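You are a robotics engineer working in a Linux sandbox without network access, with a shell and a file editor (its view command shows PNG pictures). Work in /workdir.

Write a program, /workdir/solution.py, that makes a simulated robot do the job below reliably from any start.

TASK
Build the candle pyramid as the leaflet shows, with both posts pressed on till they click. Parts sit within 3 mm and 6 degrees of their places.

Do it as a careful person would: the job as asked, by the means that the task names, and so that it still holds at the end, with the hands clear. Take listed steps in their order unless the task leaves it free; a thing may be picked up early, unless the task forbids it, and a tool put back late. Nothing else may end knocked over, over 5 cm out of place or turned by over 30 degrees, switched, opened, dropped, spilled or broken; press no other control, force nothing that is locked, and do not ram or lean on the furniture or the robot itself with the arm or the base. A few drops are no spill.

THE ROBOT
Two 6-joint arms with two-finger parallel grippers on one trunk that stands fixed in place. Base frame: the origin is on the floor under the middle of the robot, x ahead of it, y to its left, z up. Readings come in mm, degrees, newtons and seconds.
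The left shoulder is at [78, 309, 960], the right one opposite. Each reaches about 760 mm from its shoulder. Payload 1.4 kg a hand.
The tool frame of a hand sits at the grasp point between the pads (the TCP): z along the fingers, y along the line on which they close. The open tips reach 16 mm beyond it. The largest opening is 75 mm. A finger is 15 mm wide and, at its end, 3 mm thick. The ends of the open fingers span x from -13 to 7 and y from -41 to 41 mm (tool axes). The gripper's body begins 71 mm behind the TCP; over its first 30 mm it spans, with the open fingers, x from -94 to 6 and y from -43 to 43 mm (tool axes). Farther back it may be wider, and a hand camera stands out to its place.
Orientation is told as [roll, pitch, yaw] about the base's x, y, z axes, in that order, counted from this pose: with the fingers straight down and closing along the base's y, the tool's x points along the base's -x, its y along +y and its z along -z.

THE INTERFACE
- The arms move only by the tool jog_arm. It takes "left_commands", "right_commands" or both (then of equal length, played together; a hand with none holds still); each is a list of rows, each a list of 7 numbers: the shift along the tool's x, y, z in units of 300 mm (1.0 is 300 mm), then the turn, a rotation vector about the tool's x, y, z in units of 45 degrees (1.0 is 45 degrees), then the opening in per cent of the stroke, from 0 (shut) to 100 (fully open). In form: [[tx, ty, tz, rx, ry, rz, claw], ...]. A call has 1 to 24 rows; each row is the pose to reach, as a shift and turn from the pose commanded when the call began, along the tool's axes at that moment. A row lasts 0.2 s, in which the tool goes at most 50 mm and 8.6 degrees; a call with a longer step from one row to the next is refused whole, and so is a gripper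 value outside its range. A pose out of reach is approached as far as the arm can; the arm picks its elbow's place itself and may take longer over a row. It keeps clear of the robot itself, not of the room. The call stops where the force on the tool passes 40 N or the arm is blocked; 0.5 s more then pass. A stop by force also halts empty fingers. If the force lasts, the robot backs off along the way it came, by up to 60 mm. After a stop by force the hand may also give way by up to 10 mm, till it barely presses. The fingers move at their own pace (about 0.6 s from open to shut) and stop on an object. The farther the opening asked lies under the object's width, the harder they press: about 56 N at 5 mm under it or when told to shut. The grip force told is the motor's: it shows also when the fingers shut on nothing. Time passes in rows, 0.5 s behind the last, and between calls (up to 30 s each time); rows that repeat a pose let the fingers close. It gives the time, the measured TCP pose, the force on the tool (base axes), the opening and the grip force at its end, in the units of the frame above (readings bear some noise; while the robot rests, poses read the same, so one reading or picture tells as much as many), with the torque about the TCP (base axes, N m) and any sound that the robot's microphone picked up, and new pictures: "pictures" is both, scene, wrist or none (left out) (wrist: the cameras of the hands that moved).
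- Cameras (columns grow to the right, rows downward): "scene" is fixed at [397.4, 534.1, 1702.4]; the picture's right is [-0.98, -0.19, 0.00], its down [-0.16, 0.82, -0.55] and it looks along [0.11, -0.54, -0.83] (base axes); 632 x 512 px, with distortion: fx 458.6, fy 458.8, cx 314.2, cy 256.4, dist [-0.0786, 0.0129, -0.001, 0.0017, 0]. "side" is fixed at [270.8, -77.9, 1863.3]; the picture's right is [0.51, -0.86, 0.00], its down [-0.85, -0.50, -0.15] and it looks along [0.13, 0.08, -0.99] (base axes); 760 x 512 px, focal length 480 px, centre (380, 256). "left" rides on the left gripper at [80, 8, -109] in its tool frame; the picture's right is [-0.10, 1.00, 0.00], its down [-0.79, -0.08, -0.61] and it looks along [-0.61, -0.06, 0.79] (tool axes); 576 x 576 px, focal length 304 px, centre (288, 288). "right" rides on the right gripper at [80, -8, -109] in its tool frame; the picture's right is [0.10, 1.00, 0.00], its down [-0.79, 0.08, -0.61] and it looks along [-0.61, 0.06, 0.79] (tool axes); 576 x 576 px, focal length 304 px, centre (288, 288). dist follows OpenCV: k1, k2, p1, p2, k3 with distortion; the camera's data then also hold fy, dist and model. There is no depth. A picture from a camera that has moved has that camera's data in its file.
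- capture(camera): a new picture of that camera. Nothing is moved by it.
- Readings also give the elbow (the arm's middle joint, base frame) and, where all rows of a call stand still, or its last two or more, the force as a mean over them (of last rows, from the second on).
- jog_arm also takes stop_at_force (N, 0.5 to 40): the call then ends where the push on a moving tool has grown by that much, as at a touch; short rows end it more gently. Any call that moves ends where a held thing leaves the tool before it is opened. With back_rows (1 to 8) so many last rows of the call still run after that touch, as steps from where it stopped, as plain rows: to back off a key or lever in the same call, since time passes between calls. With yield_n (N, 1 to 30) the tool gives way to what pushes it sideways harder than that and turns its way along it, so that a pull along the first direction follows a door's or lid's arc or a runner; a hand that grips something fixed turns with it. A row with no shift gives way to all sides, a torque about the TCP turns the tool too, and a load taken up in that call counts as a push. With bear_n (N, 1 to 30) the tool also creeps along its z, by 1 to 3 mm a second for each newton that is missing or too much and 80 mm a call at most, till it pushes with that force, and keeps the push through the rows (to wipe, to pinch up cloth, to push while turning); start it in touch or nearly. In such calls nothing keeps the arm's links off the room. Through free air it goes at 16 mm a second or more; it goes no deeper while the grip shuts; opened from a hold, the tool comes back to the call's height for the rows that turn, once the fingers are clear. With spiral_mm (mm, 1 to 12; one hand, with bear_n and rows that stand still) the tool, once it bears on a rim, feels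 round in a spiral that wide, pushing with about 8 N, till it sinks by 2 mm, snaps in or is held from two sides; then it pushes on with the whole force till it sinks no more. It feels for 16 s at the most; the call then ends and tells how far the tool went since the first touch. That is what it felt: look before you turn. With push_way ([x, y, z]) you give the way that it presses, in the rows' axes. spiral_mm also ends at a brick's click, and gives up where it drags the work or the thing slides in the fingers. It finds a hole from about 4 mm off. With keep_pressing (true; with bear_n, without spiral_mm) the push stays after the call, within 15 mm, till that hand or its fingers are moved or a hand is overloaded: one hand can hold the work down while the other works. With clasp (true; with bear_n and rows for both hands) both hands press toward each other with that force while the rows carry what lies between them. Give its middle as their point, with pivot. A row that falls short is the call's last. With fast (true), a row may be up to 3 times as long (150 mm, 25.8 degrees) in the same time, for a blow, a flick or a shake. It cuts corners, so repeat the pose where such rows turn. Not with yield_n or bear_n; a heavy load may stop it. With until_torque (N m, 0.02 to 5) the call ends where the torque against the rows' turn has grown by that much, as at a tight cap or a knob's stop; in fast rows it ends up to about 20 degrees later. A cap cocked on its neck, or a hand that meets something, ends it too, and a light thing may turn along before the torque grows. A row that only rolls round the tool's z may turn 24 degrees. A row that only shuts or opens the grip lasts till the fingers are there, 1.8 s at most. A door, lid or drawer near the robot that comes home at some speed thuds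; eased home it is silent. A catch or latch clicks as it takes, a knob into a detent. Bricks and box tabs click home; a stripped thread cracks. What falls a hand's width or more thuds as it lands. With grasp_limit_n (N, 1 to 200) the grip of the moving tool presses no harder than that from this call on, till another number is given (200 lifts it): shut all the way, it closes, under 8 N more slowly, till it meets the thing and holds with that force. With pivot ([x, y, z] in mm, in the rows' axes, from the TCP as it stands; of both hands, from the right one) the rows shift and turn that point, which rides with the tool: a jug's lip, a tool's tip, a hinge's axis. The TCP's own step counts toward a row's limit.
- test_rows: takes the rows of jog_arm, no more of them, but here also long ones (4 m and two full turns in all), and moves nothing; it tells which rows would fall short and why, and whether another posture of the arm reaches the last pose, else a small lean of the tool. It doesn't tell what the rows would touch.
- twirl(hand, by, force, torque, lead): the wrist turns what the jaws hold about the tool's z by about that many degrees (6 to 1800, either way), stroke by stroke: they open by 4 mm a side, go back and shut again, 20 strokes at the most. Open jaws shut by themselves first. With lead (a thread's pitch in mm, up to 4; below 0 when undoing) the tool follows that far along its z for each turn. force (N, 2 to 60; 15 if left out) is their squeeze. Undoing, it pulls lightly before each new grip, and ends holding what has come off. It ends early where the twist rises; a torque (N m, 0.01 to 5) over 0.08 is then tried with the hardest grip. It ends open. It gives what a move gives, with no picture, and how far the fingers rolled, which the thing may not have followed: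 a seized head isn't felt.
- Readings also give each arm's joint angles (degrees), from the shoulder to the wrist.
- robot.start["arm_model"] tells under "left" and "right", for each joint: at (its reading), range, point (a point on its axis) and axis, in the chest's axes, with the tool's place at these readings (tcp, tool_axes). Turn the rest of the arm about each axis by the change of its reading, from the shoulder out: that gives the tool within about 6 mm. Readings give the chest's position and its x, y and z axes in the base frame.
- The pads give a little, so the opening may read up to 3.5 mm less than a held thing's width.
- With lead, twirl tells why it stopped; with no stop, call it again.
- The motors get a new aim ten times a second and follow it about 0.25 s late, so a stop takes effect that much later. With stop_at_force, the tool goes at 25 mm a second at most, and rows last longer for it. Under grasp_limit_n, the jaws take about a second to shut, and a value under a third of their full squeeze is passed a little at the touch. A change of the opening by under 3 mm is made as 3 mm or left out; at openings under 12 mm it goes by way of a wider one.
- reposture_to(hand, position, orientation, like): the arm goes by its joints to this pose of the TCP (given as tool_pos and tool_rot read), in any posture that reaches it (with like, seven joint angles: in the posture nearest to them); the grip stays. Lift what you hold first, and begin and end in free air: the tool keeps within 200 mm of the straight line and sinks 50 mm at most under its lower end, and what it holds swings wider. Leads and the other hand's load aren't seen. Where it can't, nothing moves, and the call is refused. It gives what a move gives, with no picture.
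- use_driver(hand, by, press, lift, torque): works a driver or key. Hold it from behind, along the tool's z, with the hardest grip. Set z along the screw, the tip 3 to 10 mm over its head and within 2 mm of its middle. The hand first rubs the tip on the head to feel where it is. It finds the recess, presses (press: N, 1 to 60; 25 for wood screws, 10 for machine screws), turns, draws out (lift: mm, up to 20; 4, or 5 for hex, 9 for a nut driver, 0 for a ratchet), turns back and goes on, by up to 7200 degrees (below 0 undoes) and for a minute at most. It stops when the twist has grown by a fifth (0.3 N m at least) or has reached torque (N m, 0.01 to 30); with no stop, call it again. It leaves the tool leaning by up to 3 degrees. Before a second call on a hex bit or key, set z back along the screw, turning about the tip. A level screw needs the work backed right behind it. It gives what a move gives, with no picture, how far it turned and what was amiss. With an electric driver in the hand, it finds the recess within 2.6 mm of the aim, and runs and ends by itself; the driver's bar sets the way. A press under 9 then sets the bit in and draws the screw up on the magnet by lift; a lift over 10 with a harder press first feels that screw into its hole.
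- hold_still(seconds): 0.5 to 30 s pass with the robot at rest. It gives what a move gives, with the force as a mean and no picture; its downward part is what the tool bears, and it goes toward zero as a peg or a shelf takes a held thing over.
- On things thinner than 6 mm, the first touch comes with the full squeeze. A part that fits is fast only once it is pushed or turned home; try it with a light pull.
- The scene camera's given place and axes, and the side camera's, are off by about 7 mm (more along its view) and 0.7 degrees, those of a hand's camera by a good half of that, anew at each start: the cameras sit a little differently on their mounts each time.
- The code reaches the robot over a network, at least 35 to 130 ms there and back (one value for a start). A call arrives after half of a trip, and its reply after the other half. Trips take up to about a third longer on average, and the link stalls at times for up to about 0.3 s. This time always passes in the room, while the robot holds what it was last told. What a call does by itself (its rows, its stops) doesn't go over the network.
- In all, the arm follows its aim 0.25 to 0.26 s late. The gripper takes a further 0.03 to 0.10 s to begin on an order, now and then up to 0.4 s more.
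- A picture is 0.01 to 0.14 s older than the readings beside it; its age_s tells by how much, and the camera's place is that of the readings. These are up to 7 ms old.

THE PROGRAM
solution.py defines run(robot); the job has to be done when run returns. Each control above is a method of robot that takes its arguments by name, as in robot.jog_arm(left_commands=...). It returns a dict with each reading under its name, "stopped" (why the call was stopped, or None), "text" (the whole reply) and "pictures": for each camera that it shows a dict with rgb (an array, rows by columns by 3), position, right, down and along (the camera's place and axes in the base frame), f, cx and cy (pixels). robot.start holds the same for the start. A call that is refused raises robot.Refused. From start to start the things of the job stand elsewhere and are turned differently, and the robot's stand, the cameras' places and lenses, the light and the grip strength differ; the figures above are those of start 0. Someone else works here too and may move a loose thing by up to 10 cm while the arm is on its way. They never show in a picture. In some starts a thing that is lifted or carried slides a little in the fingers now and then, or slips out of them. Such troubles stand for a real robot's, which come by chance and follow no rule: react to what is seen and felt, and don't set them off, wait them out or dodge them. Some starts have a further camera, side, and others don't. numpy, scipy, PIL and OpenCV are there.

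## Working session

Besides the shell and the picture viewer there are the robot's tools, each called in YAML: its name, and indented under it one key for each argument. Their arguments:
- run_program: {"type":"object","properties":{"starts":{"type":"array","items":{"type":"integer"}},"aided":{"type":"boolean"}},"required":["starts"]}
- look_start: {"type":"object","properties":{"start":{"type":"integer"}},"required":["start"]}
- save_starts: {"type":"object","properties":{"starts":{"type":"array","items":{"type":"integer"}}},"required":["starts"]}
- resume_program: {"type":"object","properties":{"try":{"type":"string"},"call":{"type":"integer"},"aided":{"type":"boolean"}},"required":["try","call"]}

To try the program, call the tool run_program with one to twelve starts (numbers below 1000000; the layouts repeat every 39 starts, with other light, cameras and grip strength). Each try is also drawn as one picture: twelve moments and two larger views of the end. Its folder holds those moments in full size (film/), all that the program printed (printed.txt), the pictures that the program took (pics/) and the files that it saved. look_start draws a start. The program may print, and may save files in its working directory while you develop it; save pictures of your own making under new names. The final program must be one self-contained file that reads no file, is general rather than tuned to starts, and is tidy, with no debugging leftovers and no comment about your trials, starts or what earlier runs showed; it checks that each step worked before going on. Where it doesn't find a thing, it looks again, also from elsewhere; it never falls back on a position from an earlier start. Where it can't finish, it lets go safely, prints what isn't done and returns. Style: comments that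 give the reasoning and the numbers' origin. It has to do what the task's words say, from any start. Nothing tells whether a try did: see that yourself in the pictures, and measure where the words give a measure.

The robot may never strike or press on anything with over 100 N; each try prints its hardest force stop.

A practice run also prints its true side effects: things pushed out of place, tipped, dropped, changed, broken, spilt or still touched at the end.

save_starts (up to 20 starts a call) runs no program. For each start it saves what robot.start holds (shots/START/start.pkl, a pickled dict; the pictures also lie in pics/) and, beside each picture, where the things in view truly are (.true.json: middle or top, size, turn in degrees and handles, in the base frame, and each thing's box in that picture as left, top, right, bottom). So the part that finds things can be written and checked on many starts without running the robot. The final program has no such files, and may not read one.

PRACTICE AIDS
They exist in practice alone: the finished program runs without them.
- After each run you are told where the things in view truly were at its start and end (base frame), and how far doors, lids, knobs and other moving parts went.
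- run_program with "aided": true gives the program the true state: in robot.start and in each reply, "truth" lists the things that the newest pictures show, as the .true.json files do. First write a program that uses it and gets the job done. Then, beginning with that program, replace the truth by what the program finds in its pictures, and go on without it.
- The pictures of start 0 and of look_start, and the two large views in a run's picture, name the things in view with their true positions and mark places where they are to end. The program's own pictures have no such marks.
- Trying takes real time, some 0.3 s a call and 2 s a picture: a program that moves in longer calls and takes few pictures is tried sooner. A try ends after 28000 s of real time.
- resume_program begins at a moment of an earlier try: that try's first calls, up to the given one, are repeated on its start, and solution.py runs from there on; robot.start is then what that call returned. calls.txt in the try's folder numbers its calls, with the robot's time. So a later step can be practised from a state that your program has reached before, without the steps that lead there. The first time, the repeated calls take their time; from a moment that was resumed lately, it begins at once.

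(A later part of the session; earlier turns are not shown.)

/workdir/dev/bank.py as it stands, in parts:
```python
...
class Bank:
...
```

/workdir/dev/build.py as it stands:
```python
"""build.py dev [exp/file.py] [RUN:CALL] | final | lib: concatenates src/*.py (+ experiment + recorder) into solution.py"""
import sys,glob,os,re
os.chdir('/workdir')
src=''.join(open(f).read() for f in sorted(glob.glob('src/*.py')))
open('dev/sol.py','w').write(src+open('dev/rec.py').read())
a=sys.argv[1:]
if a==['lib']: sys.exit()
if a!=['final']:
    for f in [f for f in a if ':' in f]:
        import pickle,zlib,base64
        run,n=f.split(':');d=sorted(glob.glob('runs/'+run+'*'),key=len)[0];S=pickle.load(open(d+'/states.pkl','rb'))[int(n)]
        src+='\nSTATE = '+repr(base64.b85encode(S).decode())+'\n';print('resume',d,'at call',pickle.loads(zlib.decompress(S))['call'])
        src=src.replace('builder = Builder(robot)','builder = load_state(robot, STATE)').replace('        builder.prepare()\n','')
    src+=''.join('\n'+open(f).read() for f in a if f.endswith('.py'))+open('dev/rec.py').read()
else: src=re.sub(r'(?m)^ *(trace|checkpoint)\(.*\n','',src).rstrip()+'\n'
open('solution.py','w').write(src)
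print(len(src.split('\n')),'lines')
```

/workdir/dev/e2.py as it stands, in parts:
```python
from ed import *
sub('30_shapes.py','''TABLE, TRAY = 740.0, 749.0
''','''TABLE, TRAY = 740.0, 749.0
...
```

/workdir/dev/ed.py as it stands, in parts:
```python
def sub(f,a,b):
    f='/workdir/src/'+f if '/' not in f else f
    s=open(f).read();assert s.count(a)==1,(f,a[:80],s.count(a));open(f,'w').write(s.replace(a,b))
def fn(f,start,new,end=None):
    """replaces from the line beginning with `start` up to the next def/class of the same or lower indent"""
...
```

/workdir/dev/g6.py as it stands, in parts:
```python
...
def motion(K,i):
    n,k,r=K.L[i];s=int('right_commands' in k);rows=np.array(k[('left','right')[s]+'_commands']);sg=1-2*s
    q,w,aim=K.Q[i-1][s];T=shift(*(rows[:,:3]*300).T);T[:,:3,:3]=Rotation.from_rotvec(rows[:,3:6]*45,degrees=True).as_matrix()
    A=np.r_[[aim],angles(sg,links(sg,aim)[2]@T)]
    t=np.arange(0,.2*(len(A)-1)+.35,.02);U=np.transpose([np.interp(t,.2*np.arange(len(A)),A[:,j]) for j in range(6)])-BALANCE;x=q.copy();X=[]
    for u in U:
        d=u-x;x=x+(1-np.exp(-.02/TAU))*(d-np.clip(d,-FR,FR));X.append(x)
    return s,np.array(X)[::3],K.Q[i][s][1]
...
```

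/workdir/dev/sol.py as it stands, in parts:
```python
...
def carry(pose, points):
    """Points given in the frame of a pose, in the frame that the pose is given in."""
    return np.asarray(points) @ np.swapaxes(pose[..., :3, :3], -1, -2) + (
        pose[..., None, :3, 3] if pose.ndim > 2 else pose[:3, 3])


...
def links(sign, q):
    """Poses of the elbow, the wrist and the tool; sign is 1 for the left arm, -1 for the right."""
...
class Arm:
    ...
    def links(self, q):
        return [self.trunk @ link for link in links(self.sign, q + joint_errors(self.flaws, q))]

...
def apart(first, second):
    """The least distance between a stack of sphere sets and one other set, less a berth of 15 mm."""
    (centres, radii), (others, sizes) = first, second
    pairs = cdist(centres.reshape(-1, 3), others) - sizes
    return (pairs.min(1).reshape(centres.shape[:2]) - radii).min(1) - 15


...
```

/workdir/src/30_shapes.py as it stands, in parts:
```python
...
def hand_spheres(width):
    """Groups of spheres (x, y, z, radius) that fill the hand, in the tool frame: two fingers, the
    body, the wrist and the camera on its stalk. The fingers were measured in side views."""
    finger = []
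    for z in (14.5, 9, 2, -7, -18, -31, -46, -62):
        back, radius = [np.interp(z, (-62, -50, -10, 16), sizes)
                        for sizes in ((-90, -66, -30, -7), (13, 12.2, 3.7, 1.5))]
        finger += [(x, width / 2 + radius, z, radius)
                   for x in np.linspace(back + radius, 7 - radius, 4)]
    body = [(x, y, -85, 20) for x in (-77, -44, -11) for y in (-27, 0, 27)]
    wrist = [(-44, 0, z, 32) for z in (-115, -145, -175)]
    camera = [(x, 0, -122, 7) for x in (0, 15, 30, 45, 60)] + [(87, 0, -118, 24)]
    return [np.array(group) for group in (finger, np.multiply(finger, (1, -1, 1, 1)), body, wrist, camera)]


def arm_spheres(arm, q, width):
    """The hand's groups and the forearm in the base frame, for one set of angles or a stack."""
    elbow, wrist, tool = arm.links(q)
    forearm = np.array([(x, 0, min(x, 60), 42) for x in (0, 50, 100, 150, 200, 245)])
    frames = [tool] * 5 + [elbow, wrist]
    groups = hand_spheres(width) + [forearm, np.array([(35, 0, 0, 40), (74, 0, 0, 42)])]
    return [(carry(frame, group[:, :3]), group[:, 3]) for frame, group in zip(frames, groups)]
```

```bash
cd /workdir; cat src/80_job.py
```

```text
# --------------------------------------------------------------------------------------------
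# Handling the parts
# --------------------------------------------------------------------------------------------

# The leaflet's steps: each part, what it sits on, where on that, and how deep it goes in.
STEPS = [(CUP, BASE, [(*ring, 22) for ring in RINGS], 8),
         (TURNTABLE, BASE, [(0, 0, 28)], 14),
         (SINGER, TURNTABLE, [(*peg, 6.6) for peg in SINGER_PEGS], 9),
         (CANDLE, CUP, [(0, 0, 13)], 14),
         (POST, BASE, [(*peg, 22) for peg in POST_PEGS], 14),
         (BAR, BASE, [(0, 0, 172.3)], 19.7),
         (SPINDLE, BASE, [(0, 0, 47.5)], 143),
         (FAN, SPINDLE, [(0, 0, 165.5)], 15)]
HUB_DEPTH = 20  # the last part of the spindle's way, inside the turntable's hub
FLEX = 0.5  # mm per newton by which a pushing hand reads lower than it is
SQUEEZE = {CANDLE: 18, POST: 200}  # newtons; wax is soft, and a post is pressed on by friction
PRESSES = (8, 14, 20, 25, 30, 33, 33)  # newtons; the task tells of 5 to about 25 for a push fit


def agreement(things):
    """The last fit's score for several things together."""
    return sum(thing.score * thing.seen for thing in things) / (sum(t.seen for t in things) + 10)


class Handler(Bench):
    """Takes things, keeps track of them and lets them go."""

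    def locate(self, arm, thing, across):
        """Fits a loose thing to a new close picture, in which it may be so many mm off."""
        pictures, trial, others = [self.look(arm)], copy(thing), self.besides(thing)
        if across > 3:
            snap(pictures, trial, others, 6)
        fit(pictures, [trial], [resting(trial, across, 1.2, 0.5 if lean(trial.pose) < 4 else 4)],
            others)
        trace("  locate", trial.middle() - thing.middle(), trial.score)
        if trial.score < (0.22 if across > 3 else 0.12):  # the fingers hide much in a last look
            raise Hitch(f"the {thing.kind.name} is not where it was")
        thing.pose = trial.pose

    def open_around(self, arm, thing, tool, width):
        """Opens the fingers wider than the least gap as long as the neighbours stay as far off."""
        q = arm.angles(tool)[0][None]
        spares = [spare for spare in (GAP, 9, 13)
                  if self.clearance(arm, q, width + 2 * spare, thing)[0][0] > spare - 4]
        arm.set_width(width + 2 * max([GAP - 3, *spares]))

    def lift(self, arm, least):
        """Rises straight up, and farther than least while the hand or its load is hemmed in."""
        tools = raised(arm.tool, least + np.arange(0, 151, 30))
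        q, allowed = arm.angles(tools)
        arm.slide(tools[np.where(allowed, np.minimum(self.free(arm, q), 5), -np.inf).argmax()])

    def take(self, arm, thing, hold):
        holds = HOLDS[thing.kind]
        width, point = holds.widths[hold], holds.pads[hold]
        self.aimed = tool = efforts(self, arm, thing, thing.pose, only=[hold])[1][0]
        relative, rise = inv(thing.pose) @ tool, rise_over(thing, thing.pose, tool)
        self.open_around(arm, thing, tool, width)
        self.travel(arm, arm.angles(raised(tool, rise))[0])
        self.locate(arm, thing, 5)
        arm.wind_up(thing.pose @ relative, 2, PLUMB)
        arm.descend(thing.pose @ relative, point, 2)
        self.locate(arm, thing, 2)
        for _ in range(3):
            arm.descend(thing.pose @ relative, point)
            trace("  at", gap(arm.tool, thing.pose @ relative, carry(arm.tool, point)))
            if norm(carry(arm.tool, point) - carry(thing.pose @ relative, point)) < 3:
                break
        opening = arm.width
        arm.squeeze(SQUEEZE.get(thing.kind, 35))
        trace("  width", arm.width, width)
        if not 0.8 * width - 3.5 < arm.width < width + 2:  # the pads give by up to 3.5 mm
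            arm.set_width(opening)
            raise Hitch(f"the fingers missed the {thing.kind.name}")
        # The pads centre the thing and square it up.
        grip = inv(arm.tool) @ thing.pose
        middle = carry(grip @ relative, point)
        across = (0, 1, 0) - grip[1, 2] * grip[:3, 2]
        if thing.kind is BAR and not point[0]:
            across = grip[:3, 0] * np.sign(grip[1, 0])
        elif abs(grip[1, 2]) > 0.5:  # held by its ends
            across = (0, 1, 0)
        squaring = np.r_[0, -middle[1], 0, np.degrees(np.cross(across, (0, 1, 0)))]
        arm.load, arm.hold, arm.grip = thing, hold, nudged(grip, squaring, middle)
        self.lift(arm, rise)

    def release(self, arm):
        """Lets go and rises clear."""
        arm.relax()
        thing = arm.load
        thing.pose, arm.load = arm.tool @ arm.grip, None
        self.open_around(arm, thing, arm.tool, HOLDS[thing.kind].widths[arm.hold])
        self.lift(arm, rise_over(thing, thing.pose, arm.tool))

    def in_hand(self, arm):
        """The mover for a held thing: it may slide along the pads and swing between them."""
        return [arm.load], arm.tool @ shift(z=8), (2.5, 0.5, 2.5, 1, 5, 1)

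    def follow_load(self, arm, pictures):
        """Fits a held thing anew. If it has slid far, other swings and slides are tried."""
        thing, pads = arm.load, arm.tool @ shift(z=8)
        start, best = inv(pads) @ thing.pose, (0, thing.pose)
        for swing, drop in product((0, -8, 8, -18, 18), (0, 6, -6, 12)):
            thing.pose = pads @ turn("y", swing) @ start @ shift(z=-drop)
            fit(pictures, [thing], [self.in_hand(arm)], self.things, (4, 3, 2, 1.5, 1, 1))
            best = max(best, (thing.score, thing.pose), key=lambda pair: pair[0])
            if not swing and not drop and thing.score > 0.45:
                break
        thing.score, thing.pose = best
        arm.grip = inv(arm.tool) @ thing.pose

    def riders(self, host):
        """A thing and all that is built on it."""
        return [host] + [rider for thing in self.things if thing.host is host
                         for rider in self.riders(thing)]

    def move(self, host, pose):
        change = pose @ inv(host.pose)
        for thing in self.riders(host):
            thing.pose = change @ thing.pose

    def find_turn(self, pictures, host, most):
        """Tries all turns of a thing up to most degrees either way, favouring the last known."""
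        start = host.pose

        def merit(yaw):
            self.move(host, start @ turn("z", yaw))
            return sum(snap(pictures, thing, self.things, 0) for thing in self.riders(host))
        yaws = np.arange(-most, most, 4 if host.kind is TURNTABLE else 1.5)
        merits = [merit(yaw) + 0.015 * (yaw == 0) for yaw in yaws]
        trace("  turn", yaws[np.argmax(merits)], max(merits) - np.median(merits))
        merit(yaws[np.argmax(merits)])

    def track(self, pictures, host, arm=None):
        """Fits the pyramid, the part that is built on and what an arm holds to pictures from both
        hands. All ends up relative to the first camera, so the arms' own errors drop out."""
        def movers():
            return [(self.built(), self.base.pose, (3, 3, 2, 0.4, 0.4, 1.5))] + [
                ([each], each.pose, (2, 2, 2, 0.3, 0.3, 0.3)) for each in pictures[1:]]
        frame = [thing for thing in self.built() if thing.kind in (BASE, POST, BAR) or thing is host]
        starts = [(each, each.pose) for each in self.built() + pictures]
        for reach in (5, 12):
            fit(pictures, frame, movers(), self.things, (*range(reach, 3, -2), 3, 2))
            # The fan, once it is on, may hide all the rest.
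            if agreement(frame) > 0.33 or not self.loose(FAN) and sum(t.seen for t in frame) < 100:
                break
            for each, pose in starts:
                each.pose = pose
        else:
            raise Hitch("the pyramid is not where it was")
        if host.kind is TURNTABLE:  # it spins at a touch
            self.find_turn(pictures, host, 60)
        held = [arm.load] if arm else []
        if arm:
            self.follow_load(arm, pictures)
        plays = [(self.riders(host), host.pose, (0.6, 0.6, 0.5, 0.7, 0.7, 4))]
        fit(pictures, frame + held, movers() + plays * (host is not self.base)
            + [self.in_hand(arm) for _ in held], self.things, (3, 2, 1.5, 1, 1))
        trace("  track", agreement(frame), *[x for t in held for x in (t.score, gap(arm.tool @ arm.grip, t.pose, t.pose[:3, 3]))])
        if arm:
            arm.grip = inv(arm.tool) @ arm.load.pose

    def over(self, arm, pose, depth):
        """Carries the load to above a pose. Returns its spin about the pose's axis."""
        thing = arm.load
        (cost,), (self.aimed,) = efforts(self, arm, thing, pose, depth, [arm.hold])
        if not np.isfinite(cost):
            raise Hitch(f"the {thing.kind.name}'s place is blocked")
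        spin = turn("z", bearing((inv(pose) @ self.aimed @ arm.grip)[:, 1]) - 90)
        if thing.kind is BAR:
            spin = turn("z", 180 * (spin[0, 0] < 0))
        self.travel(arm, arm.before(shift(z=depth + 4) @ self.aimed, 3.2))
        return spin

    def put_down(self, arm, pose):
        """Sets the load on the ground and finds how it has come to rest."""
        thing = arm.load
        pose = pose @ self.over(arm, pose, 0)
        self.follow_load(arm, [self.look(arm)])
        point = carry(arm.grip, (0, 0, 0 if lean(pose) < 5 else thing.kind.height / 2))
        goal = shift(z=-2) @ pose @ inv(arm.grip)
        arm.wind_up(goal, 2, PLUMB)
        for stages in (2, 1):
            arm.descend(goal, point, stages)
        self.release(arm)
        self.locate(arm, thing, 5)

    def place(self, host, place):
        """A seat's pose. It is upright and turned like the base, whatever its host's turn."""
        return shift(*carry(host.pose, place) - self.base.pose[:3, 3]) @ self.base.pose


class Insertion:
    """Puts an arm's load into its seat while the other hand's camera watches from the side.
    Heights are those of the load over its seat."""

    def __init__(self, bench, arm, host, place):
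        self.bench, self.arm, self.watcher = bench, arm, bench.other(arm)
        self.thing, self.host, self.place = arm.load, host, place
        self.steering = TURNING if self.thing.kind is BAR else STEERING
        self.spin, self.side_view = np.eye(4), None

    def goal(self, height):
        seat = self.bench.place(self.host, self.place)
        return seat @ shift(z=height) @ self.spin @ inv(self.arm.grip)

    def foot(self):
        return self.arm.grip[:3, 3]

    def miss(self, height):
        goal = self.goal(height)
        return gap(goal, self.arm.tool, carry(goal, self.foot()))

    def pictures(self):
        """One from each hand. The watcher stands still, so what was learnt of its pose holds on."""
        own, side_view = self.bench.look(self.arm), self.bench.look(self.watcher)
        if self.side_view:
            side_view.pose = self.side_view.pose @ inv(self.side_view.reckoned()) @ side_view.pose
        self.side_view = side_view
        return [own, side_view]

    def look(self):
        self.bench.track(self.pictures(), self.host, self.arm)
        trace("  look", self.miss(0))
        if self.thing.score < 0.25:
            raise Hitch(f"the {self.thing.kind.name} is not to be seen in the hand")

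    def approach(self, depth):
        bench, arm, seat = self.bench, self.arm, self.bench.place(self.host, self.place)
        self.spin = bench.over(arm, seat, depth)
        mouth = carry(seat, np.r_[circle(13, 8, depth + 2), circle(16, 8, depth + 20)])
        bench.best_view(self.watcher, mouth, (220, 260, 310, 370), (arm.tool @ arm.mount)[:3, 3],
                        arm.angles(self.goal(0))[0])
        self.look()

    def enter(self, depth):
        """One try at the seat's mouth. Returns whether the foot has gone in."""
        arm, inside = self.arm, max(depth - 20, 0)
        arm.wind_up(self.goal(depth + 1), 3.2, self.steering)
        for stages in (3, 2):
            arm.descend(self.goal(depth + 1), self.foot(), stages, self.steering)
            self.look()
        arm.descend(self.goal(depth + 1), self.foot(), 1, self.steering)
        trace("  mouth", self.miss(depth))
        if self.miss(depth)[2] > 4:
            arm.descend(self.goal(depth), self.foot(), 1, self.steering)
            trace("  mouth", self.miss(depth))
        # The wrist rests while the foot enters, so that a chamfer can steer it.
        arm.descend(self.goal(depth - 6), self.foot(), 1, SHOULDER)
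        trace("  sunk", self.miss(depth))
        for newtons in (0, 2, 4, 6):
            if self.miss(inside)[2] + FLEX * newtons < 1.5 or norm(self.miss(0)[:2]) > 5:
                break
            arm.descend(self.goal(inside - 2), self.foot(), 1, self.steering, newtons)
            trace("  again", self.miss(depth))
        arm.relax()
        trace("  relaxed", self.miss(depth))
        return self.miss(depth)[2] < -4 and norm(self.miss(0)[:2]) < 5

    def thread(self):
        """Lowers the spindle through the bush. Returns whether its foot has gone into the hub."""
        for height in (HUB_DEPTH + 25, HUB_DEPTH + 12, 0):
            self.arm.slide(self.goal(height))
            self.look()
        return self.miss(0)[2] < HUB_DEPTH - 8

    def press(self):
        """Pushes a post down, harder each time. Returns whether it has clicked."""
        for newtons in PRESSES:
            if "snap" not in self.arm.sounds:
                self.arm.press(self.foot(), newtons)
                trace("  press", newtons, self.miss(0), self.arm.sounds, self.arm.strain(self.foot(), newtons))
        return "snap" in self.arm.sounds

    def run(self, depth):
        kind, self.arm.sounds = self.thing.kind, ""
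        self.approach(depth)
        for _ in range(6):
            if self.enter(depth):
                break
            self.bench.lift(self.arm, 15)
        else:
            raise Hitch(f"the {kind.name} does not go in")
        if kind is SPINDLE and not any(self.thread() for _ in range(4)):
            raise Hitch("the spindle does not find the turntable's hub")
        if kind is POST and not self.press():
            raise Hitch("the post does not click")
        self.bench.release(self.arm)
```

```bash
cd /workdir; cat src/90_run.py; cat dev/rec.py; cat exp/full.py
```

```text
# --------------------------------------------------------------------------------------------
# The job
# --------------------------------------------------------------------------------------------

PATIENCE = 14  # moves and setbacks in a row without a further part built in


class Builder(Handler):
    def vacancies(self):
        """The seats still to fill, in the leaflet's order, and within a step the far ones first."""
        for kind, host_kind, places, depth in STEPS:
            filled = [(thing.host, thing.seat) for thing in self.things if thing.kind is kind]
            seats = [(host, place) for host in self.built() if host.kind is host_kind
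                     for place in places if (host, place) not in filled]
            for seat in sorted(seats, key=lambda seat: -self.place(*seat)[0, 3]):
                yield kind, *seat, depth

    def sits(self, pictures, thing):
        """Whether pictures show a part in its seat; None if they show too little of it."""
        seat = self.place(thing.host, thing.seat)
        trials = [Thing(thing.kind, pose) for pose in (
            thing.pose, seat @ turn("z", bearing((inv(seat) @ thing.pose)[:, 0])))]
        for trial in trials:
            fit(pictures, [trial], [([trial], trial.pose, (3, 3, 3, 5, 5, 5))], self.besides(thing))
        best = max(trials, key=lambda trial: trial.score)
        offset = inv(seat) @ best.pose
        trace("  sits", thing.kind.name, offset[:3, 3], lean(offset), best.score, best.seen)
        if best.seen < 60:
            return None
        # The seats leave about a mm of play, so a part as low as this can only be in its seat.
        if best.score > 0.25 and norm(offset[:3, 3] / (4.5, 4.5, 3)) < 1 and lean(offset) < 7:
            thing.pose = seat @ turn("z", bearing(offset[:, 0]) if thing.kind is TURNTABLE else 0)
            return True
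        thing.pose = best.pose
        return False

    def verify(self, pictures, thing):
        """Makes sure that a part sits, with close looks if the pictures at hand leave a doubt."""
        if not self.sits(pictures, thing):
            for arm in self.arms:
                self.park(arm)
            pictures = self.inspect(thing.middle())
            self.track(pictures, thing.host)
            if self.sits(pictures, thing) is False:
                for rider in self.riders(thing):
                    rider.host = rider.seat = self.handled = None
                raise Hitch(f"the {thing.kind.name} is not in its seat")

    def review(self):
        """Checks the whole pyramid from both sides."""
        pictures = []
        for arm in self.arms:
            self.park(self.other(arm))
            self.best_view(arm, carry(self.base.pose, circle(60, 12, 70)), (280, 330, 380),
                           pictures[0].pose[:3, 3] if pictures else None)
            pictures.append(self.look(arm))
        self.track(pictures, next(thing for thing in self.things if thing.kind is TURNTABLE))
        for thing in self.built()[1:]:
            if self.sits(pictures, thing) is False:
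                self.verify([], thing)

    def advance(self, kind, host, place, depth):
        """Makes the next move toward filling a seat."""
        self.handled = None
        if not self.loose(kind):
            raise Hitch(f"a {kind.name} is missing")
        self.handled, arm, hold, stop = plan(self, self.loose(kind), self.place(host, place), depth)
        trace(" ", arm.side, "tilt", lean(HOLDS[kind].tools[hold] @ FINGERS_DOWN), "stop" * (stop is not None))
        thing = self.handled
        self.park(self.other(arm))
        if not arm.load:
            self.take(arm, thing, hold)
        if stop is not None:
            self.put_down(arm, stop)
            return
        insertion = Insertion(self, arm, host, place)
        insertion.run(depth)
        thing.host, thing.seat = host, place
        pictures = insertion.pictures()
        self.track(pictures, host)
        self.verify(pictures, thing)

    def withdraw(self):
        """Takes both hands up and away from whatever they may be touching."""
        for arm in self.arms:
            with suppress(Hitch):
                if arm.width < 2:  # shut on nothing
                    arm.load = None
                    arm.set_width(STROKE / 2)
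                arm.relax()
                if self.free(arm, arm.q[None])[0] < MARGIN:
                    self.lift(arm, 35)

    def find_base(self, pictures):
        """Finds the pyramid within 12 cm of its last place: first its round rim, then its turn."""
        pictures, start = nearest(pictures, self.base.middle(), []), self.base.pose
        trials = [Thing(BASE, shift(x, y) @ start) for x, y in product(range(-120, 121, 24), repeat=2)]
        for trial in sorted(trials, key=lambda trial: -snap(pictures, trial, [], 12))[:4] if pictures else []:
            self.move(self.base, trial.pose)
            self.find_turn(pictures, self.base, 45)
            with suppress(Hitch):
                return self.track(pictures, self.base)
        self.move(self.base, start)
        raise Hitch("the pyramid's base is not to be seen")

    def take_stock(self):
        """Looks over the table again, and searches for all that is no longer where it was."""
        self.unknown = TRAY + SPINDLE.height - 5
        pictures = self.tour()
        self.find_base(pictures)
        for thing in [thing for kind in PARTS for thing in self.loose(kind)]:
            if all(thing is not arm.load for arm in self.arms):
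                trial, others = copy(thing), self.besides(thing)
                refine(nearest(pictures, thing.middle(), others), trial, others)
                trace("  stock", thing.kind.name, trial.middle() - thing.middle(), trial.score, trial.seen)
                if thing is self.handled or trial.score < 0.28 and trial.seen > 40:
                    self.things.remove(thing)
        self.find_parts(pictures, 1)
        # What is still missing may have fallen among the parts that are built in.
        for place in carry(self.base.pose, circle(80, 4, 30)):
            if any(map(self.missing, PARTS)):
                pictures += self.inspect(place)
                self.find_parts(pictures, 1)

    def prepare(self):
        for _ in range(3):
            try:
                return self.survey()
            except Hitch as hitch:
                print(f"Surveying again, as {hitch}.")
                trace("HITCH", hitch)
                self.withdraw()
        raise Hitch("the arms could not be calibrated")

    def build(self):
        best, idle = 0, 0
        while idle < PATIENCE:
            try:
                seat = next(self.vacancies(), None)
                checkpoint(self, seat)
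                if not seat:
                    return self.review()
                self.advance(*seat)
            except Hitch as hitch:
                print(f"Looking again, as {hitch}.")
                trace("HITCH", hitch)
                self.failed.append(self.aimed)
                self.withdraw()
                with suppress(Hitch):
                    self.take_stock()
                self.unknown = 0
            best, idle = max(best, len(self.built())), (idle + 1) * (len(self.built()) <= best)
        raise Hitch("one step failed again and again")

    def leave(self):
        """Puts down what a hand still holds, and takes both arms away."""
        self.withdraw()
        for arm in sorted(self.arms, key=lambda arm: bool(arm.load)):
            for rest in arm.load.kind.rests if arm.load else []:
                with suppress(Hitch):
                    if arm.load:
                        self.put_down(arm, min(stops(self, arm.load, rest, 12), key=lambda pose: efforts(
                            self, arm, arm.load, pose, 0, [arm.hold])[0][0]))
            with suppress(Hitch):
                self.park(arm)


def run(robot):
    builder = Builder(robot)
    try:
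        builder.prepare()
        builder.build()
        print("The candle pyramid is built.")
    except Hitch as hitch:
        done = [thing.kind for thing in builder.things if thing.host]
        print(f"Giving up, as {hitch}. Not built in:", ", ".join(
            f"{PARTS[kind] - done.count(kind)} x {kind.name}"
            for kind, *_ in STEPS if done.count(kind) < PARTS[kind]) or "nothing")
    builder.leave()


# ---- dev harness: record every call and reply ----
import pickle as _pickle, traceback as _tb, time as _time, zlib as _zlib, base64 as _b64
class _Rec:
    def __init__(s, robot):
        s._r = robot; s.start = robot.start; s.Refused = robot.Refused; s.log = [('start', {}, s._pack(robot.start))]
    def _pack(s, r):
        r = dict(r, real=_time.time(), cpu=_time.process_time())
        if r.get('pictures'):
            r['pictures'] = {k: dict(v, rgb=None if 'log' in vars(s) else cv2.imencode('.png', v['rgb'])[1]) for k, v in r['pictures'].items() if k in ('left', 'right')}
        return r
    def __getattr__(s, name):
        f = getattr(s._r, name)
        def call(**kw):
            try: r = f(**kw)
            except s.Refused as e:
                s.log.append((name, kw, dict(refused=str(e)))); raise
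            s.log.append((name, kw, s._pack(r))); return r
        return call
_run = run
EXTRA, TRACE, STATES, _R = [], [], {}, []
def judge(T):
    N = lambda n: [t for t in T if t['name'] == n]
    if not N('pyramid base'): return 'no base in truth'
    b = N('pyramid base')[0]; B = shift(*b['centre'][:2], 740) @ turn('z', b['yaw'] + 90); tt = N('turntable')
    seats = {'brass candle cup': [(*r, 35.5) for r in RINGS], 'pyramid candle': [(*r, 71.5) for r in RINGS], 'turntable': [(0, 0, 48)],
             'turned post': [(*p, 107) for p in POST_PEGS], 'cross bar': [(0, 0, 181)], 'spindle': [(0, 0, 138)], 'fan wheel': [(0, 0, 232)], 'carol singer': [0] * 3}
    out = []; worst = 0
    for n, S in seats.items():
        if len(N(n)) < len(S): out.append('%d %s unseen' % (len(S) - len(N(n)), n))
        for t in N(n):
            p = carry(inv(B), t['centre'])
            e = np.hypot(np.hypot(*p[:2]) - 33, p[2] - 61) if n == 'carol singer' else norm(np.array(S) - p, axis=1).min()
            if e > 3 or t['tilt'] > 5: out.append('BAD %s off %.0f tilt %d' % (n, e, t['tilt']))
            else: worst = max(worst, e)
    return 'worst %.1f ' % worst + '; '.join(out)
def _one_thread():
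    import ctypes
    cv2.setNumThreads(1)
        for n in ('scipy_openblas_set_num_threads64_', 'scipy_openblas_set_num_threads', 'openblas_set_num_threads64_', 'openblas_set_num_threads'):
            with suppress(Exception): getattr(ctypes.CDLL(p), n)(1)
def run(robot):
    np.set_printoptions(precision=1, suppress=True, linewidth=200)
    _one_thread(); r = _Rec(robot); t = _time.time(); c = _time.process_time(); _R[:] = [r]; r.t0 = t
    try: _run(r)
    except Exception: print(_tb.format_exc()[-400:]); TRACE.append(_tb.format_exc())
    finally:
        if 'truth' in robot.start:
            try: trace('JUDGE', judge(r.capture(camera='scene')['truth'])); print(TRACE[-1][:150])
            except Exception: print(_tb.format_exc()[-300:])
        _pickle.dump(r.log, open('log.pkl', 'wb')); _pickle.dump(STATES, open('states.pkl', 'wb')); open('trace.txt', 'w').write('\n'.join(TRACE) + '\n')
        print('calls', len(r.log), 'pics', sum(n == 'capture' for n, _, _ in r.log), 'real %.0f cpu %.0f' % (_time.time() - t, _time.process_time() - c))

def _fmt(x):
    if isinstance(x, (float, np.floating)): return '%.2f' % x
    if isinstance(x, np.ndarray) and x.dtype.kind == 'f': return '[' + ' '.join('%.1f' % v for v in x.ravel()) + ']'
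    if isinstance(x, (list, tuple)): return '(' + ' '.join(map(_fmt, x)) + ')'
    return str(x)
def trace(*a):
    TRACE.append('%d ' % (len(_R[0].log) - 1 if _R else 0) + ' '.join(map(_fmt, a)))
def load_state(robot, blob):
    S = _pickle.loads(_zlib.decompress(_b64.b85decode(blob) if isinstance(blob, str) else blob))
    b = Builder.__new__(Builder); b.robot = robot; b.floor, b.room = S['floor'].astype(float), S['room'].astype(float)
    kinds = {(k.name, k.height): k for k in [BASE, *PARTS, *HOLDERS.values()]}
    b.things = [Thing(kinds.get(t[:2]) or next(k for k in kinds.values() if k.name == t[0]), t[2]) for t in S['things']]; b.base = b.things[0]
    for t, r in zip(b.things, S['things']): t.score, t.host, t.seat = r[3], None if r[4] is None else b.things[r[4]], r[5]
    b.arms = []
    for d, l in zip(S['arms'], S['loads']):
        a = Arm.__new__(Arm); a.sounds = ''; vars(a).update(d); a.robot = robot; a.load = None if l is None else b.things[l]; b.arms.append(a)
    b.wall, b.back = b.base.pose[1, 3] - 615, np.inf; b.call0 = S['call']; b.unknown, b.tours, b.handled, b.aimed, b.failed = 0, 1, None, np.eye(4), []
    for k, v in S.get('more', {}).items(): setattr(b, k, v)
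    return b
def checkpoint(b, seat):
    idx = {id(t): i for i, t in enumerate(b.things)}; n = len(b.robot.log) - 1
    trace('==', seat and seat[0].name, 'call', n + getattr(b, 'call0', 0))
    late = _R and 't0' in vars(_R[0]) and (_time.time() - _R[0].t0 > LIMIT[0] or sum('HITCH' in t for t in TRACE) > LIMIT[1])
    STATES[n] = _zlib.compress(_pickle.dumps(dict(arms=[{k: v for k, v in vars(a).items() if k not in ('robot', 'load')} for a in b.arms],
        loads=[idx.get(id(a.load)) for a in b.arms], floor=b.floor.astype(np.int16), room=np.minimum(b.room, 250).astype(np.uint8), call=n + getattr(b, 'call0', 0),
        things=[(t.kind.name, t.kind.height, t.pose, t.score, idx.get(id(t.host)), t.seat) for t in b.things],
        more={k: v for k, v in vars(b).items() if k not in ('robot', 'arms', 'things', 'base', 'floor', 'room', 'handled', 'call0')})))
    if late: raise TimeoutError('dev limit')
LIMIT = globals().get('LIMIT', (2000, 5))
LIMIT = (7000, 7)
```

```bash
cd /workdir/dev; cat g6.py g7.py bank.py rp.py r11.py hi.sh c1.py mv.py; ls ../runs | tail -20
```

```text
"""g6.py RUN a b KIND [index]: least model clearance to a thing per call (dead band + lag model)"""
from bank import *
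import sys
TAU=np.array([.12,.05,.145,.265,.275,.235]);FR=np.array([.6,1.1,1.1,.85,.65,.68])
def motion(K,i):
    n,k,r=K.L[i];s=int('right_commands' in k);rows=np.array(k[('left','right')[s]+'_commands']);sg=1-2*s
    q,w,aim=K.Q[i-1][s];T=shift(*(rows[:,:3]*300).T);T[:,:3,:3]=Rotation.from_rotvec(rows[:,3:6]*45,degrees=True).as_matrix()
    A=np.r_[[aim],angles(sg,links(sg,aim)[2]@T)]
    t=np.arange(0,.2*(len(A)-1)+.35,.02);U=np.transpose([np.interp(t,.2*np.arange(len(A)),A[:,j]) for j in range(6)])-BALANCE;x=q.copy();X=[]
    for u in U:
        d=u-x;x=x+(1-np.exp(-.02/TAU))*(d-np.clip(d,-FR,FR));X.append(x)
    return s,np.array(X)[::3],K.Q[i][s][1]
def scan(K,a,b,things,lim=40):
    for i in range(a,b+1):
        if K.L[i][0]!='jog_arm' or 'refused' in K.L[i][2]: continue
        s,X,w=motion(K,i);arm=K.B.arms[s]
        D=np.array([[min((t.distance(c.reshape(-1,3)).reshape(c.shape[:2])-r).min() for t in things)] for c,r in arm_spheres(arm,X,w)]).ravel()
        if D.min()<lim: print(i,arm.side,len(X),D,'from',arm.links(X[0])[2][:3,3],'to',arm.links(X[-1])[2][:3,3],np.array(K.L[i][2][arm.side+'_tool_rot']))
if __name__=='__main__':
    for run,a,b in (('031_start6',328,518),('031_start22',121,294)):
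        K=Bank(run);post=max(K.B.loose(POST),key=lambda t:t.pose[1,3]);print(run,post.pose[:3,3]);scan(K,a,b,[post])
from bank import *
def overlay(K,i,size=480):
    p=K.pic(i);im=np.ascontiguousarray(np.clip((p.tone/1e3)*20-20,0,255).astype(np.uint8)[...,::-1]);o=K.B.other(p.arm);q,w=p.postures[o];eye=p.pose[:3,3]
    im=cv2.resize(im,None,fx=2,fy=2,interpolation=cv2.INTER_CUBIC)
    for g,(C,R) in enumerate(arm_spheres(o,q,w)):
        m=np.zeros(im.shape[:2],np.uint8)
        for c,r in zip(C,R):
            d=c-eye;n=norm(d);u=np.cross(d,(0,0,1));u/=norm(u);v=np.cross(d/n,u);rr=r*n/np.sqrt(n*n-r*r)
            P=c+rr*(circle(1,24)[:,:1]*u+circle(1,24)[:,1:2]*v);px,z=p.project(P)
            if z.min()>15: cv2.fillConvexPoly(m,np.int32(px*2+.5),1)
        cv2.drawContours(im,cv2.findContours(m,cv2.RETR_EXTERNAL,cv2.CHAIN_APPROX_NONE)[0],-1,[(0,255,0),(0,255,0),(0,255,255),(255,255,0),(255,0,255),(0,0,255),(255,128,0)][g],2)
    return cv2.resize(im,(size,size),interpolation=cv2.INTER_AREA)[::-1,::-1].copy()
if __name__=='__main__':
    ims=[]
    for run in ('031_start0','031_start1','031_start6','031_start18'):
        K=Bank(run);c=[]
        for i in K.caps:
            K.pose(i);side=K.L[i][1]['camera'];a=K.B.arms[side=='right'];o=K.B.other(a);cam=a.tool@a.mount;E,W,T=o.links(o.q)
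            P=np.array([carry(W,(0,0,0)),carry(W,(74,0,0)),carry(T,(-44,0,-115)),carry(E,(170,0,60))]);l=carry(inv(cam),P);uv=l[:,:2]/l[:,2:]*304
            ok=(l[:,2]>120)&(abs(uv)<250).all(1)&((uv[:,1]<-40)|(abs(uv[:,0])>150))
            if ok.sum()>=3: c.append((ok.sum(),i,carry(inv(W),cam[:3,3])))
        c.sort(key=lambda x:-x[0]);got=[]
        for n,i,v in c:
            if all(norm(v-g)>120 for g in got) and len(got)<3: got.append(v);ims.append(overlay(K,i));print(run,i,n,v)
    sheet(ims,4,'../v/x.png')
"""Bank(run): pictures and truth of a recorded try, for the current source."""
import os;os.environ['OPENBLAS_NUM_THREADS']='1'
import sol;from sol import *
import pickle,glob,zlib,time
from replay import Fake,draw,folder
from data import sheet
from rp import offset
np.set_printoptions(precision=1,suppress=True,linewidth=200)
NAMES={'brass candle cup':CUP,'pyramid candle':CANDLE,'turntable':TURNTABLE,'carol singer':SINGER,'cross bar':BAR,'spindle':SPINDLE,'fan wheel':FAN,'turned post':POST}
class Bank:
    def __init__(s,run):
        s.d=folder(run);s.L=L=pickle.load(open(s.d+'/log.pkl','rb'));s.R=Fake(L,1e9,s.d,offset(s.d));s.S=pickle.load(open(s.d+'/states.pkl','rb'));s.B=s.state(min(s.S))
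        arms=[Arm(s.R,x) for x in('left','right')];s.Q={}
        for i,(n,k,r) in enumerate(L):
            for a in arms:
                if n=='jog_arm' and a.side+'_commands' in k and 'refused' not in r:
                    w=np.array(k[a.side+'_commands'][-1]);D=shift(*w[:3]*300);D[:3,:3]=Rotation.from_rotvec(w[3:6]*45,degrees=True).as_matrix()
                    a.aim=angles(a.sign,links(a.sign,a.aim)[2]@D);a.note(r,bool(r['stopped'] or 'out of reach' in r['text']))
                if n=='capture' and k['camera']==a.side: a.note_pose(camera_pose(r['pictures'][a.side])@inv(a.given_mount))
            s.Q[i]=[(a.q,a.width,a.aim) for a in arms]
        s.caps=[i for i,(n,k,r) in enumerate(L) if n=='capture' and k['camera']!='scene']
        tb=[t for i in range(len(L)) for t in L[i][2].get('truth',[]) if t['name']=='pyramid base'][0];y=tb['yaw']+90;y+=round((bearing(s.B.base.pose[:,0])-y)/180)*180
        s.G=s.B.base.pose@inv(shift(*tb['centre'][:2],740)@turn('z',y))
    def state(s,n): return load_state(s.R,s.S[max(k for k in s.S if k<=n)])
    def pose(s,i):
        for a,(q,w,aim) in zip(s.B.arms,s.Q[i]): a.q,a.width,a.aim=q,w,aim
    def pic(s,i):
        s.pose(i);s.R.i=i;side=s.L[i][1]['camera'];p=Picture(s.B.arms[side=='right'],s.R.un(s.L[i][2])['pictures'][side],s.B.arms);p.i=i;return p
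    def truth(s,i=0): return [(NAMES[t['name']],carry(s.G,t['centre']),t['yaw']+bearing(s.G[:,0]),t['tilt']) for t in s.L[i][2]['truth'] if t['name'] in NAMES]
"""rp(run, call, upto, cur=False): replays build() from the checkpoint at or before `call`; cur=True uses the current source."""
import os;os.environ['OPENBLAS_NUM_THREADS']='1'
from replay import *
import io,contextlib,zlib
_L={}
def log(run):
    if run not in _L: _L.clear();_L[run]=pickle.load(open(folder(run)+'/log.pkl','rb'))
    return _L[run]
def module(path):
    M=types.ModuleType('m');sys.modules['m']=M;exec(compile(open(path).read(),path,'exec'),M.__dict__);M.FITS=[];return M
def offset(d):
    S=pickle.load(open(d+'/states.pkl','rb'));n=min(S,default=None);return 0 if n is None else pickle.loads(zlib.decompress(S[n]))['call']-n
_M={}
def rp(run,call,upto,cur=False,prep=None,callers=('track','locate','sits','follow_load'),go=True):
    d=folder(run);L=log(run);path='/workdir/dev/sol.py' if cur else d+'/solution.py'
    key=open(path).read()
    if key not in _M: _M[key]=module(path);_M[key].fit0=_M[key].fit
    M=_M[key];M.FITS=[];M.TRACE.clear();M.L=L;M.R=R=Fake(L,upto,d,offset(d));M._R[:]=[R];M.LIMIT=(1e9,99)
    def fit(pictures,things,movers,others,*a,**k):
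        r=M.fit0(pictures,things,movers,others,*a,**k);c=sys._getframe(1).f_code.co_name
        if callers is None or c in callers: M.FITS.append((R.i,c,[copy.copy(p) for p in pictures],[copy.copy(t) for t in things],[copy.copy(t) for t in others if t not in things]))
        return r
    M.fit=fit
    if prep: prep(M)
    if call==0: M.B=M.Builder(R)
    else:
        S=pickle.load(open(d+'/states.pkl','rb'));n=max(k for k in S if k<=call);R.i=n;R.log=[0]*(n+1);M.B=M.load_state(R,S[n])
    if go:
        try:
            with contextlib.redirect_stdout(io.StringIO()):
                if call==0: getattr(M.B,'prepare',M.B.survey)()
                M.B.build()
        except End as e: M.end=str(e)
    return M
def tiles(M,fits,size=240,pad=25,whole=False,tag=''):
    ims=[]
    for i,c,P,T,O in fits:
        for p in P:
            im=draw(M,p,T,O,None if whole else T[-1],size,pad);cv2.putText(im,f'{tag} {i} {c[:4]} {T[-1].score:.2f} n{T[-1].seen}',(3,14),0,.45,(255,255,255),1,cv2.LINE_AA);ims.append(im)
    return ims
from rp import *
ims=[]
for s,cs in [(6,[741,744,1273]),(22,[553,556])]:
    for c in cs:
        M=rp(f'031_start{s}',c,c);ims+=tiles(M,M.FITS[-1:],tag=s,whole=True,size=400)
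sheet(ims,5,'../v/x.png')
#!/bin/bash
# hi.sh RUN [lines before] [max hitches]: trace before each hitch, without stock lines
grep -v " stock \| turn \| track " /workdir/runs/$1/trace.txt | grep -B${2:-6} -m${3:-8} HITCH | cut -c1-130
from bank import *
import sys
K=Bank(sys.argv[1])
for i in range(int(sys.argv[2]),int(sys.argv[3])+1):
    n,k,r=K.L[i]
    if n=='jog_arm':
        s='left' if 'left_commands' in k else 'right'
        print(i,s,len(k[s+'_commands']),'t%.1f'%r['clock'],np.array(r[s+'_tool_pos']),np.array(r[s+'_tool_rot']),'F',np.array(r[s+'_force']),'w',r[s+'_width'],r['stopped'],r.get('heard',''))
    else: print(i,n,k)
"""mv.py RUNGLOB: when did things jump (truth) while no hand was holding them"""
import pickle,glob,sys,numpy as np
np.set_printoptions(precision=0,suppress=True);N=np.linalg.norm
for d in sorted(sum((glob.glob(f'/workdir/runs/{a}*') for a in sys.argv[1:]),[])):
    try: L=pickle.load(open(d+'/log.pkl','rb'))
    except Exception: continue
    known=[];pos={};tr=[]
    for i,(n,k,r) in enumerate(L):
        for s in('left','right'):
            if s+'_tool_pos' in r: pos[s]=np.array(r[s+'_tool_pos'])
        tr.append((dict(pos),'grasp_limit_n' in k))
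        if n not in('capture','start'): continue
        T=r.get('truth',[]);new=[];used=set()
        for t in T:
            c=np.array(t['centre']);m=[j for j,p in enumerate(known) if p[0]==t['name'] and N(p[2]-c)<9 and j not in used]
            if m: used.add(m[0]);known[m[0]]=(t['name'],i,c,t['yaw'],t['tilt'])
            else: new.append(t)
        for t in new:
            c=np.array(t['centre']);m=sorted((N(p[2]-c),j) for j,p in enumerate(known) if p[0]==t['name'] and j not in used)
            full=len([p for p in known if p[0]==t['name']])>={'brass candle cup':4,'pyramid candle':4,'carol singer':3}.get(t['name'],1)
            if m and full:
                j=m[0][1];p=known[j];used.add(j);known[j]=(t['name'],i,c,t['yaw'],t['tilt'])
                if not any(g for _,g in tr[p[1]:]) and abs(c[2]-p[2][2])<12 and p[2][2]<800 and c[2]<800:
                    print(d[-12:],t['name'][-9:],p[1],i,p[2],c-p[2],'yaw',p[3],t['yaw'],'tilt',p[4],t['tilt'],'L',tr[p[1]][0]['left'],pos['left'],'R',tr[p[1]][0]['right'],pos['right'])
            else: known.append((t['name'],i,c,t['yaw'],t['tilt']));used.add(len(known)-1)
027_start84
027_start86
027_start89
027_start94
027_start97
028_start16
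029_start16
030_start16
030_start18
030_start23
030_start37
031_start0
031_start1
031_start13
031_start16
031_start18
031_start2
031_start22
031_start6
032_start16
```

```bash
cd /workdir/dev; python - <<'E'
from ed import *
fn('30_shapes.py','def arm_spheres(','''def arm_spheres(arm, q, width):
    """The hand's groups, the forearm and the wrist with its motor in the base frame, for one set
    of angles or a stack."""
    elbow, wrist, tool = arm.links(q)
    forearm = np.array([(x, 0, min(x, 60), 42) for x in (0, 50, 100, 150, 200, 245)])
    motors = np.array([(35, 0, 0, 40), (74, 0, 0, 40), (68, 0, 40, 36), (68, 0, 72, 39)])
    return [(carry(frame, group[:, :3]), group[:, 3]) for frame, group in
            zip([tool] * 5 + [elbow, wrist], hand_spheres(width) + [forearm, motors])]
''')
sub('30_shapes.py','''    wrist = [(-44, 0, z, 32) for z in (-115, -145, -175)]''','''    wrist = [(-77, 0, -105, 16)] + [(-44, 0, z, 32) for z in (-115, -145, -175)]''')
E
cd ..; python dev/build.py lib; cd dev; python g6.py; cat > g8.py <<'E'
from bank import *
from g6 import motion
names='f1 f2 body wr cam fore mot upper'.split()
def upper(arm,q):
    e=arm.links(q)[0][...,:3,3];s=carry(arm.trunk,(60,300*arm.sign,960))
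    return (np.stack([s+(e-s)*t for t in (0,.2,.4,.6,.8)],-2),np.full(5,42.))
for run,cs in (('031_start2',[112]),('031_start16',[120,161,163,631]),('031_start13',[662])):
    K=Bank(run)
    for i in cs:
        r=K.L[i][2];s,X,w=motion(K,i);a=K.B.arms[s];o=K.B.arms[1-s];qo,wo,_=K.Q[i][1-s];qa=K.Q[i][s][0]
        print(run,i,a.side,r['stopped'],r['text'][:200].replace('\n',' '))
        print('   from',K.Q[i-1][s][0],'stopped at',qa,'goal',X[-1],'other',qo)
        for lab,q in (('stop',qa[None]),('path',X)):
            A=arm_spheres(a,q,w)+[upper(a,q)];O=arm_spheres(o,qo,wo)+[upper(o,qo)]
            D=np.array([[apart(x,y).min()+15 for y in O] for x in A]);k=np.argsort(D.ravel())[:3]
            print('  ',lab,[(names[j//8],names[j%8],round(D.ravel()[j])) for j in k])
E
python g8.py
```

```text
031_start6 [ 547.1 -219.4  749.8]
434 right 60 [ 72.7  76.5  51.1  40.1 118.3  50.5 -31.1] from [ 342.  -223.7  808.2] to [ 358.5 -223.6  806.9] [ 1.9 20.5  2.5]
436 right 26 [ 72.   75.   50.   28.5 114.8  22.5 -40.2] from [ 361.3 -223.1  808.1] to [ 358.9 -224.4  780.8] [ 2.4 20.5  2. ]
437 right 20 [ 66.2  72.1  45.1  26.7 111.3  22.9 -44.1] from [ 366.  -224.   788.3] to [ 363.4 -224.   779.6] [ 2.6 19.9  2.2]
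439 right 20 [ 64.2  68.7  42.4  24.7 109.4   9.5 -43.4] from [ 369.1 -222.6  785.5] to [ 357.2 -224.   769.7] [ 2.2 23.7  2. ]
440 right 20 [ 72.2  77.8  50.5  25.2 113.6   8.  -42. ] from [ 358.8 -223.9  772.1] to [ 358.4 -224.8  766.4] [ 1.8 23.7  1.9]
441 right 13 [ 69.2  73.5  50.9  25.5 113.9   7.8 -42.6] from [ 358.5 -225.7  769.5] to [ 358.2 -225.9  766. ] [ 1.5 23.6  1.9]
442 right 33 [ 67.   71.5  49.1  25.1 113.    9.8 -43.5] from [ 359.1 -226.6  768.4] to [ 359.1 -226.6  805.4] [ 1.5 23.4  1.9]
443 right 43 [ 63.6  54.3  41.   33.1 112.8  41.6 -37.2] from [ 360.8 -225.4  804. ] to [ 391.6 -134.9  863.2] [  6.9 -14.6  15.8]
470 right 53 [ 51.   30.   79.4 107.7 142.4 199.2 138.7] from [476.2 -70.9 858.5] to [ 421.7 -340.2  924.3] [  1.7 -55.4 -10.7]
479 right 80 [ 40.2  30.7  43.5  69.9 133.3 182.2 108.1] from [ 370.2 -414.8  834.2] to [430.1 -33.4 882.4] [ -8.6 -35.   62.4]
031_start22 [ 599.4 -219.9  748.5]
277 right 40 [ 21.   81.6  17.8  45.   94.6 116.3  47. ] from [489.3 -48.5 852.8] to [ 526.  -159.5  812.6] [  0.9  -7.2 -91.1]
279 right 33 [18.4 78.4 15.6 36.  85.4 91.4 23.8] from [ 530.3 -162.6  817. ] to [ 528.4 -161.7  784.4] [  2.   -6.7 -91.3]
280 right 20 [19.1 79.4 15.4 36.  86.4 83.6 20.3] from [ 530.5 -159.5  787.6] to [ 528.9 -159.8  774.4] [  1.7  -6.9 -91.2]
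282 right 20 [17.9 77.8 14.  33.9 84.3 74.5 14.2] from [ 532.  -161.2  776.6] to [ 527.7 -159.8  764.8] [  0.6  -6.5 -91.1]
283 right 13 [28.4 71.9 15.8 36.4 87.  74.9 16. ] from [ 527.8 -158.1  765.1] to [ 527.3 -157.7  764.2] [  0.8  -6.3 -91.1]
284 right 40 [26.9 70.4 14.6 35.8 86.6 75.6 16.2] from [ 528.5 -157.8  765.1] to [ 528.4 -157.6  811.3] [  0.2  -6.4 -91.1]
285 right 60 [ 26.1  69.6  14.7  39.8  70.1 107.4  21.4] from [ 529.3 -158.9  809.5] to [ 505.4 -181.5  884.2] [ -29.7   41.  -127.4]
286 right 46 [ 39.6  82.3  24.5  33.5  66.1  71.1 -19.4] from [ 506.8 -183.2  880.6] to [529.9 -69.8 845.2] [  2.9  50.4 -89.3]
291 right 20 [ 48.7  84.2  26.5  32.8  78.3  69.5 -20.1] from [531.8 -69.7 845.8] to [531.1 -66.4 842.8] [  5.6  51.4 -87.2]
292 right 20 [ 50.1  84.4  27.5  32.4  77.3  64.5 -26.9] from [533.5 -65.8 845.9] to [532.5 -67.1 831.7] [  8.   51.  -85.6]
031_start2 112 left None clock: 288.5 left_tool_pos: [453.9, 122.1, 824.1] left_tool_rot: [5.3, 29.9, -102.0] left_force: [-5.7, 4.7, 3.6] left_ft_torque: [0.04, 0.2, -0.04] left_width: 18.5 left_grasp_force: 33.4 left_joint 
   from [ 39.6  54.6  70.3  65.2 118.8 -61.2] stopped at [ 39.6  55.2  69.9  64.6 118.9 -61.3] goal [ 39.6  57.7  70.3  62.7 119.3 -61.2] other [ 17.1  71.2  40.9  47.7  32.8 -59.8]
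   stop [('mot', 'f1', -6), ('mot', 'body', 14), ('mot', 'wr', 48)]
   path [('mot', 'f1', -7), ('mot', 'body', 16), ('mot', 'wr', 46)]
031_start16 120 right None clock: 284.3 left_tool_pos: [379.7, -110.2, 844.2] left_tool_rot: [4.2, 15.5, -152.2] left_force: [-5.8, 11.2, -0.3] left_ft_torque: [-0.08, 0.05, 0.05] left_width: 18.3 left_grasp_force: 31.8 left_jo
   from [-19.9 -22.5 112.3  61.7  89.9  -0.2] stopped at [-12.4  -5.5 142.    9.8  52.8 -39.1] goal [-11.   -2.3 147.4   2.1  47.8 -44.4] other [ 61.5  57.9  53.6  63.9 105.4 -91.7]
   stop [('f1', 'mot', -1), ('body', 'mot', 21), ('wr', 'mot', 57)]
   path [('f1', 'mot', -3), ('body', 'mot', 9), ('wr', 'mot', 40)]
031_start16 161 left None clock: 328.9 left_tool_pos: [405.0, -91.7, 841.1] left_tool_rot: [6.0, 17.8, -145.5] left_force: [3.7, -7.5, -1.9] left_ft_torque: [0.03, -0.08, -0.08] left_width: 45.4 left_grasp_force: 0.0 left_join
   from [ 61.6  60.7  52.8  62.7 108.8 -92. ] stopped at [ 58.9  58.7  53.7  62.3 108.  -88.3] goal [ 14.   12.3  87.3  62.2  97.5 -37.4] other [  1.6  17.4  96.7  50.2  49.4 -64.9]
   stop [('mot', 'f1', -9), ('mot', 'body', 21), ('fore', 'f1', 43)]
   path [('mot', 'f1', -18), ('mot', 'body', 9), ('mot', 'wr', 41)]
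031_start16 163 right None clock: 330.4 left_tool_pos: [404.9, -91.5, 841.1] left_tool_rot: [6.1, 17.6, -145.2] left_force: [4.2, -7.0, -0.7] left_ft_torque: [0.05, -0.08, -0.09] left_width: 45.4 left_grasp_force: 0.1 left_join
   from [  1.6  17.4  96.7  50.2  49.4 -64.9] stopped at [  1.4  18.   96.2  50.6  49.4 -65.1] goal [  1.6  17.5  96.7  50.2  49.4 -64.9] other [ 58.8  58.7  53.8  62.3 107.8 -88. ]
   stop [('f1', 'mot', -7), ('body', 'mot', 23), ('f1', 'fore', 45)]
   path [('f1', 'mot', -9), ('body', 'mot', 21), ('f1', 'fore', 43)]
031_start16 631 right None clock: 1166.7 left_tool_pos: [370.8, 107.8, 834.9] left_tool_rot: [1.0, -63.7, -82.2] left_force: [0.3, 0.3, 4.0] left_ft_torque: [0.09, 0.17, 0.14] left_width: 37.5 left_grasp_force: 0.0 left_joint a
   from [ 59.3  36.1  95.9  51.5  99.  -80.7] stopped at [ 59.3  36.8  95.9  51.7  99.2 -81. ] goal [ 59.3  37.8  95.9  51.5  99.9 -80.7] other [ 12.4  18.3 138.9 -13.7  33.6 -48.8]
   stop [('mot', 'body', 19), ('mot', 'f2', 24), ('mot', 'wr', 49)]
   path [('mot', 'body', 15), ('mot', 'f2', 18), ('mot', 'wr', 46)]
031_start13 662 left None clock: 1125.9 left_tool_pos: [281.2, -87.0, 996.9] left_tool_rot: [-7.0, -70.6, 7.2] left_force: [-0.2, 7.3, -1.9] left_ft_torque: [-0.03, 0.1, -0.03] left_width: 39.9 left_grasp_force: 0.2 left_joint
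   from [ 77.8 -14.3 127.7  34.7 156.8  60.3] stopped at [ 78.4  19.5  96.   34.1 157.5  60.1] goal [ 78.2  30.4  88.4  34.4 158.   60. ] other [ 41.9  26.1  70.3  74.1  82.7 -47.8]
   stop [('mot', 'upper', 3), ('mot', 'fore', 13), ('f1', 'f1', 41)]
   path [('mot', 'upper', -11), ('mot', 'fore', 24), ('f2', 'f1', 41)]
```

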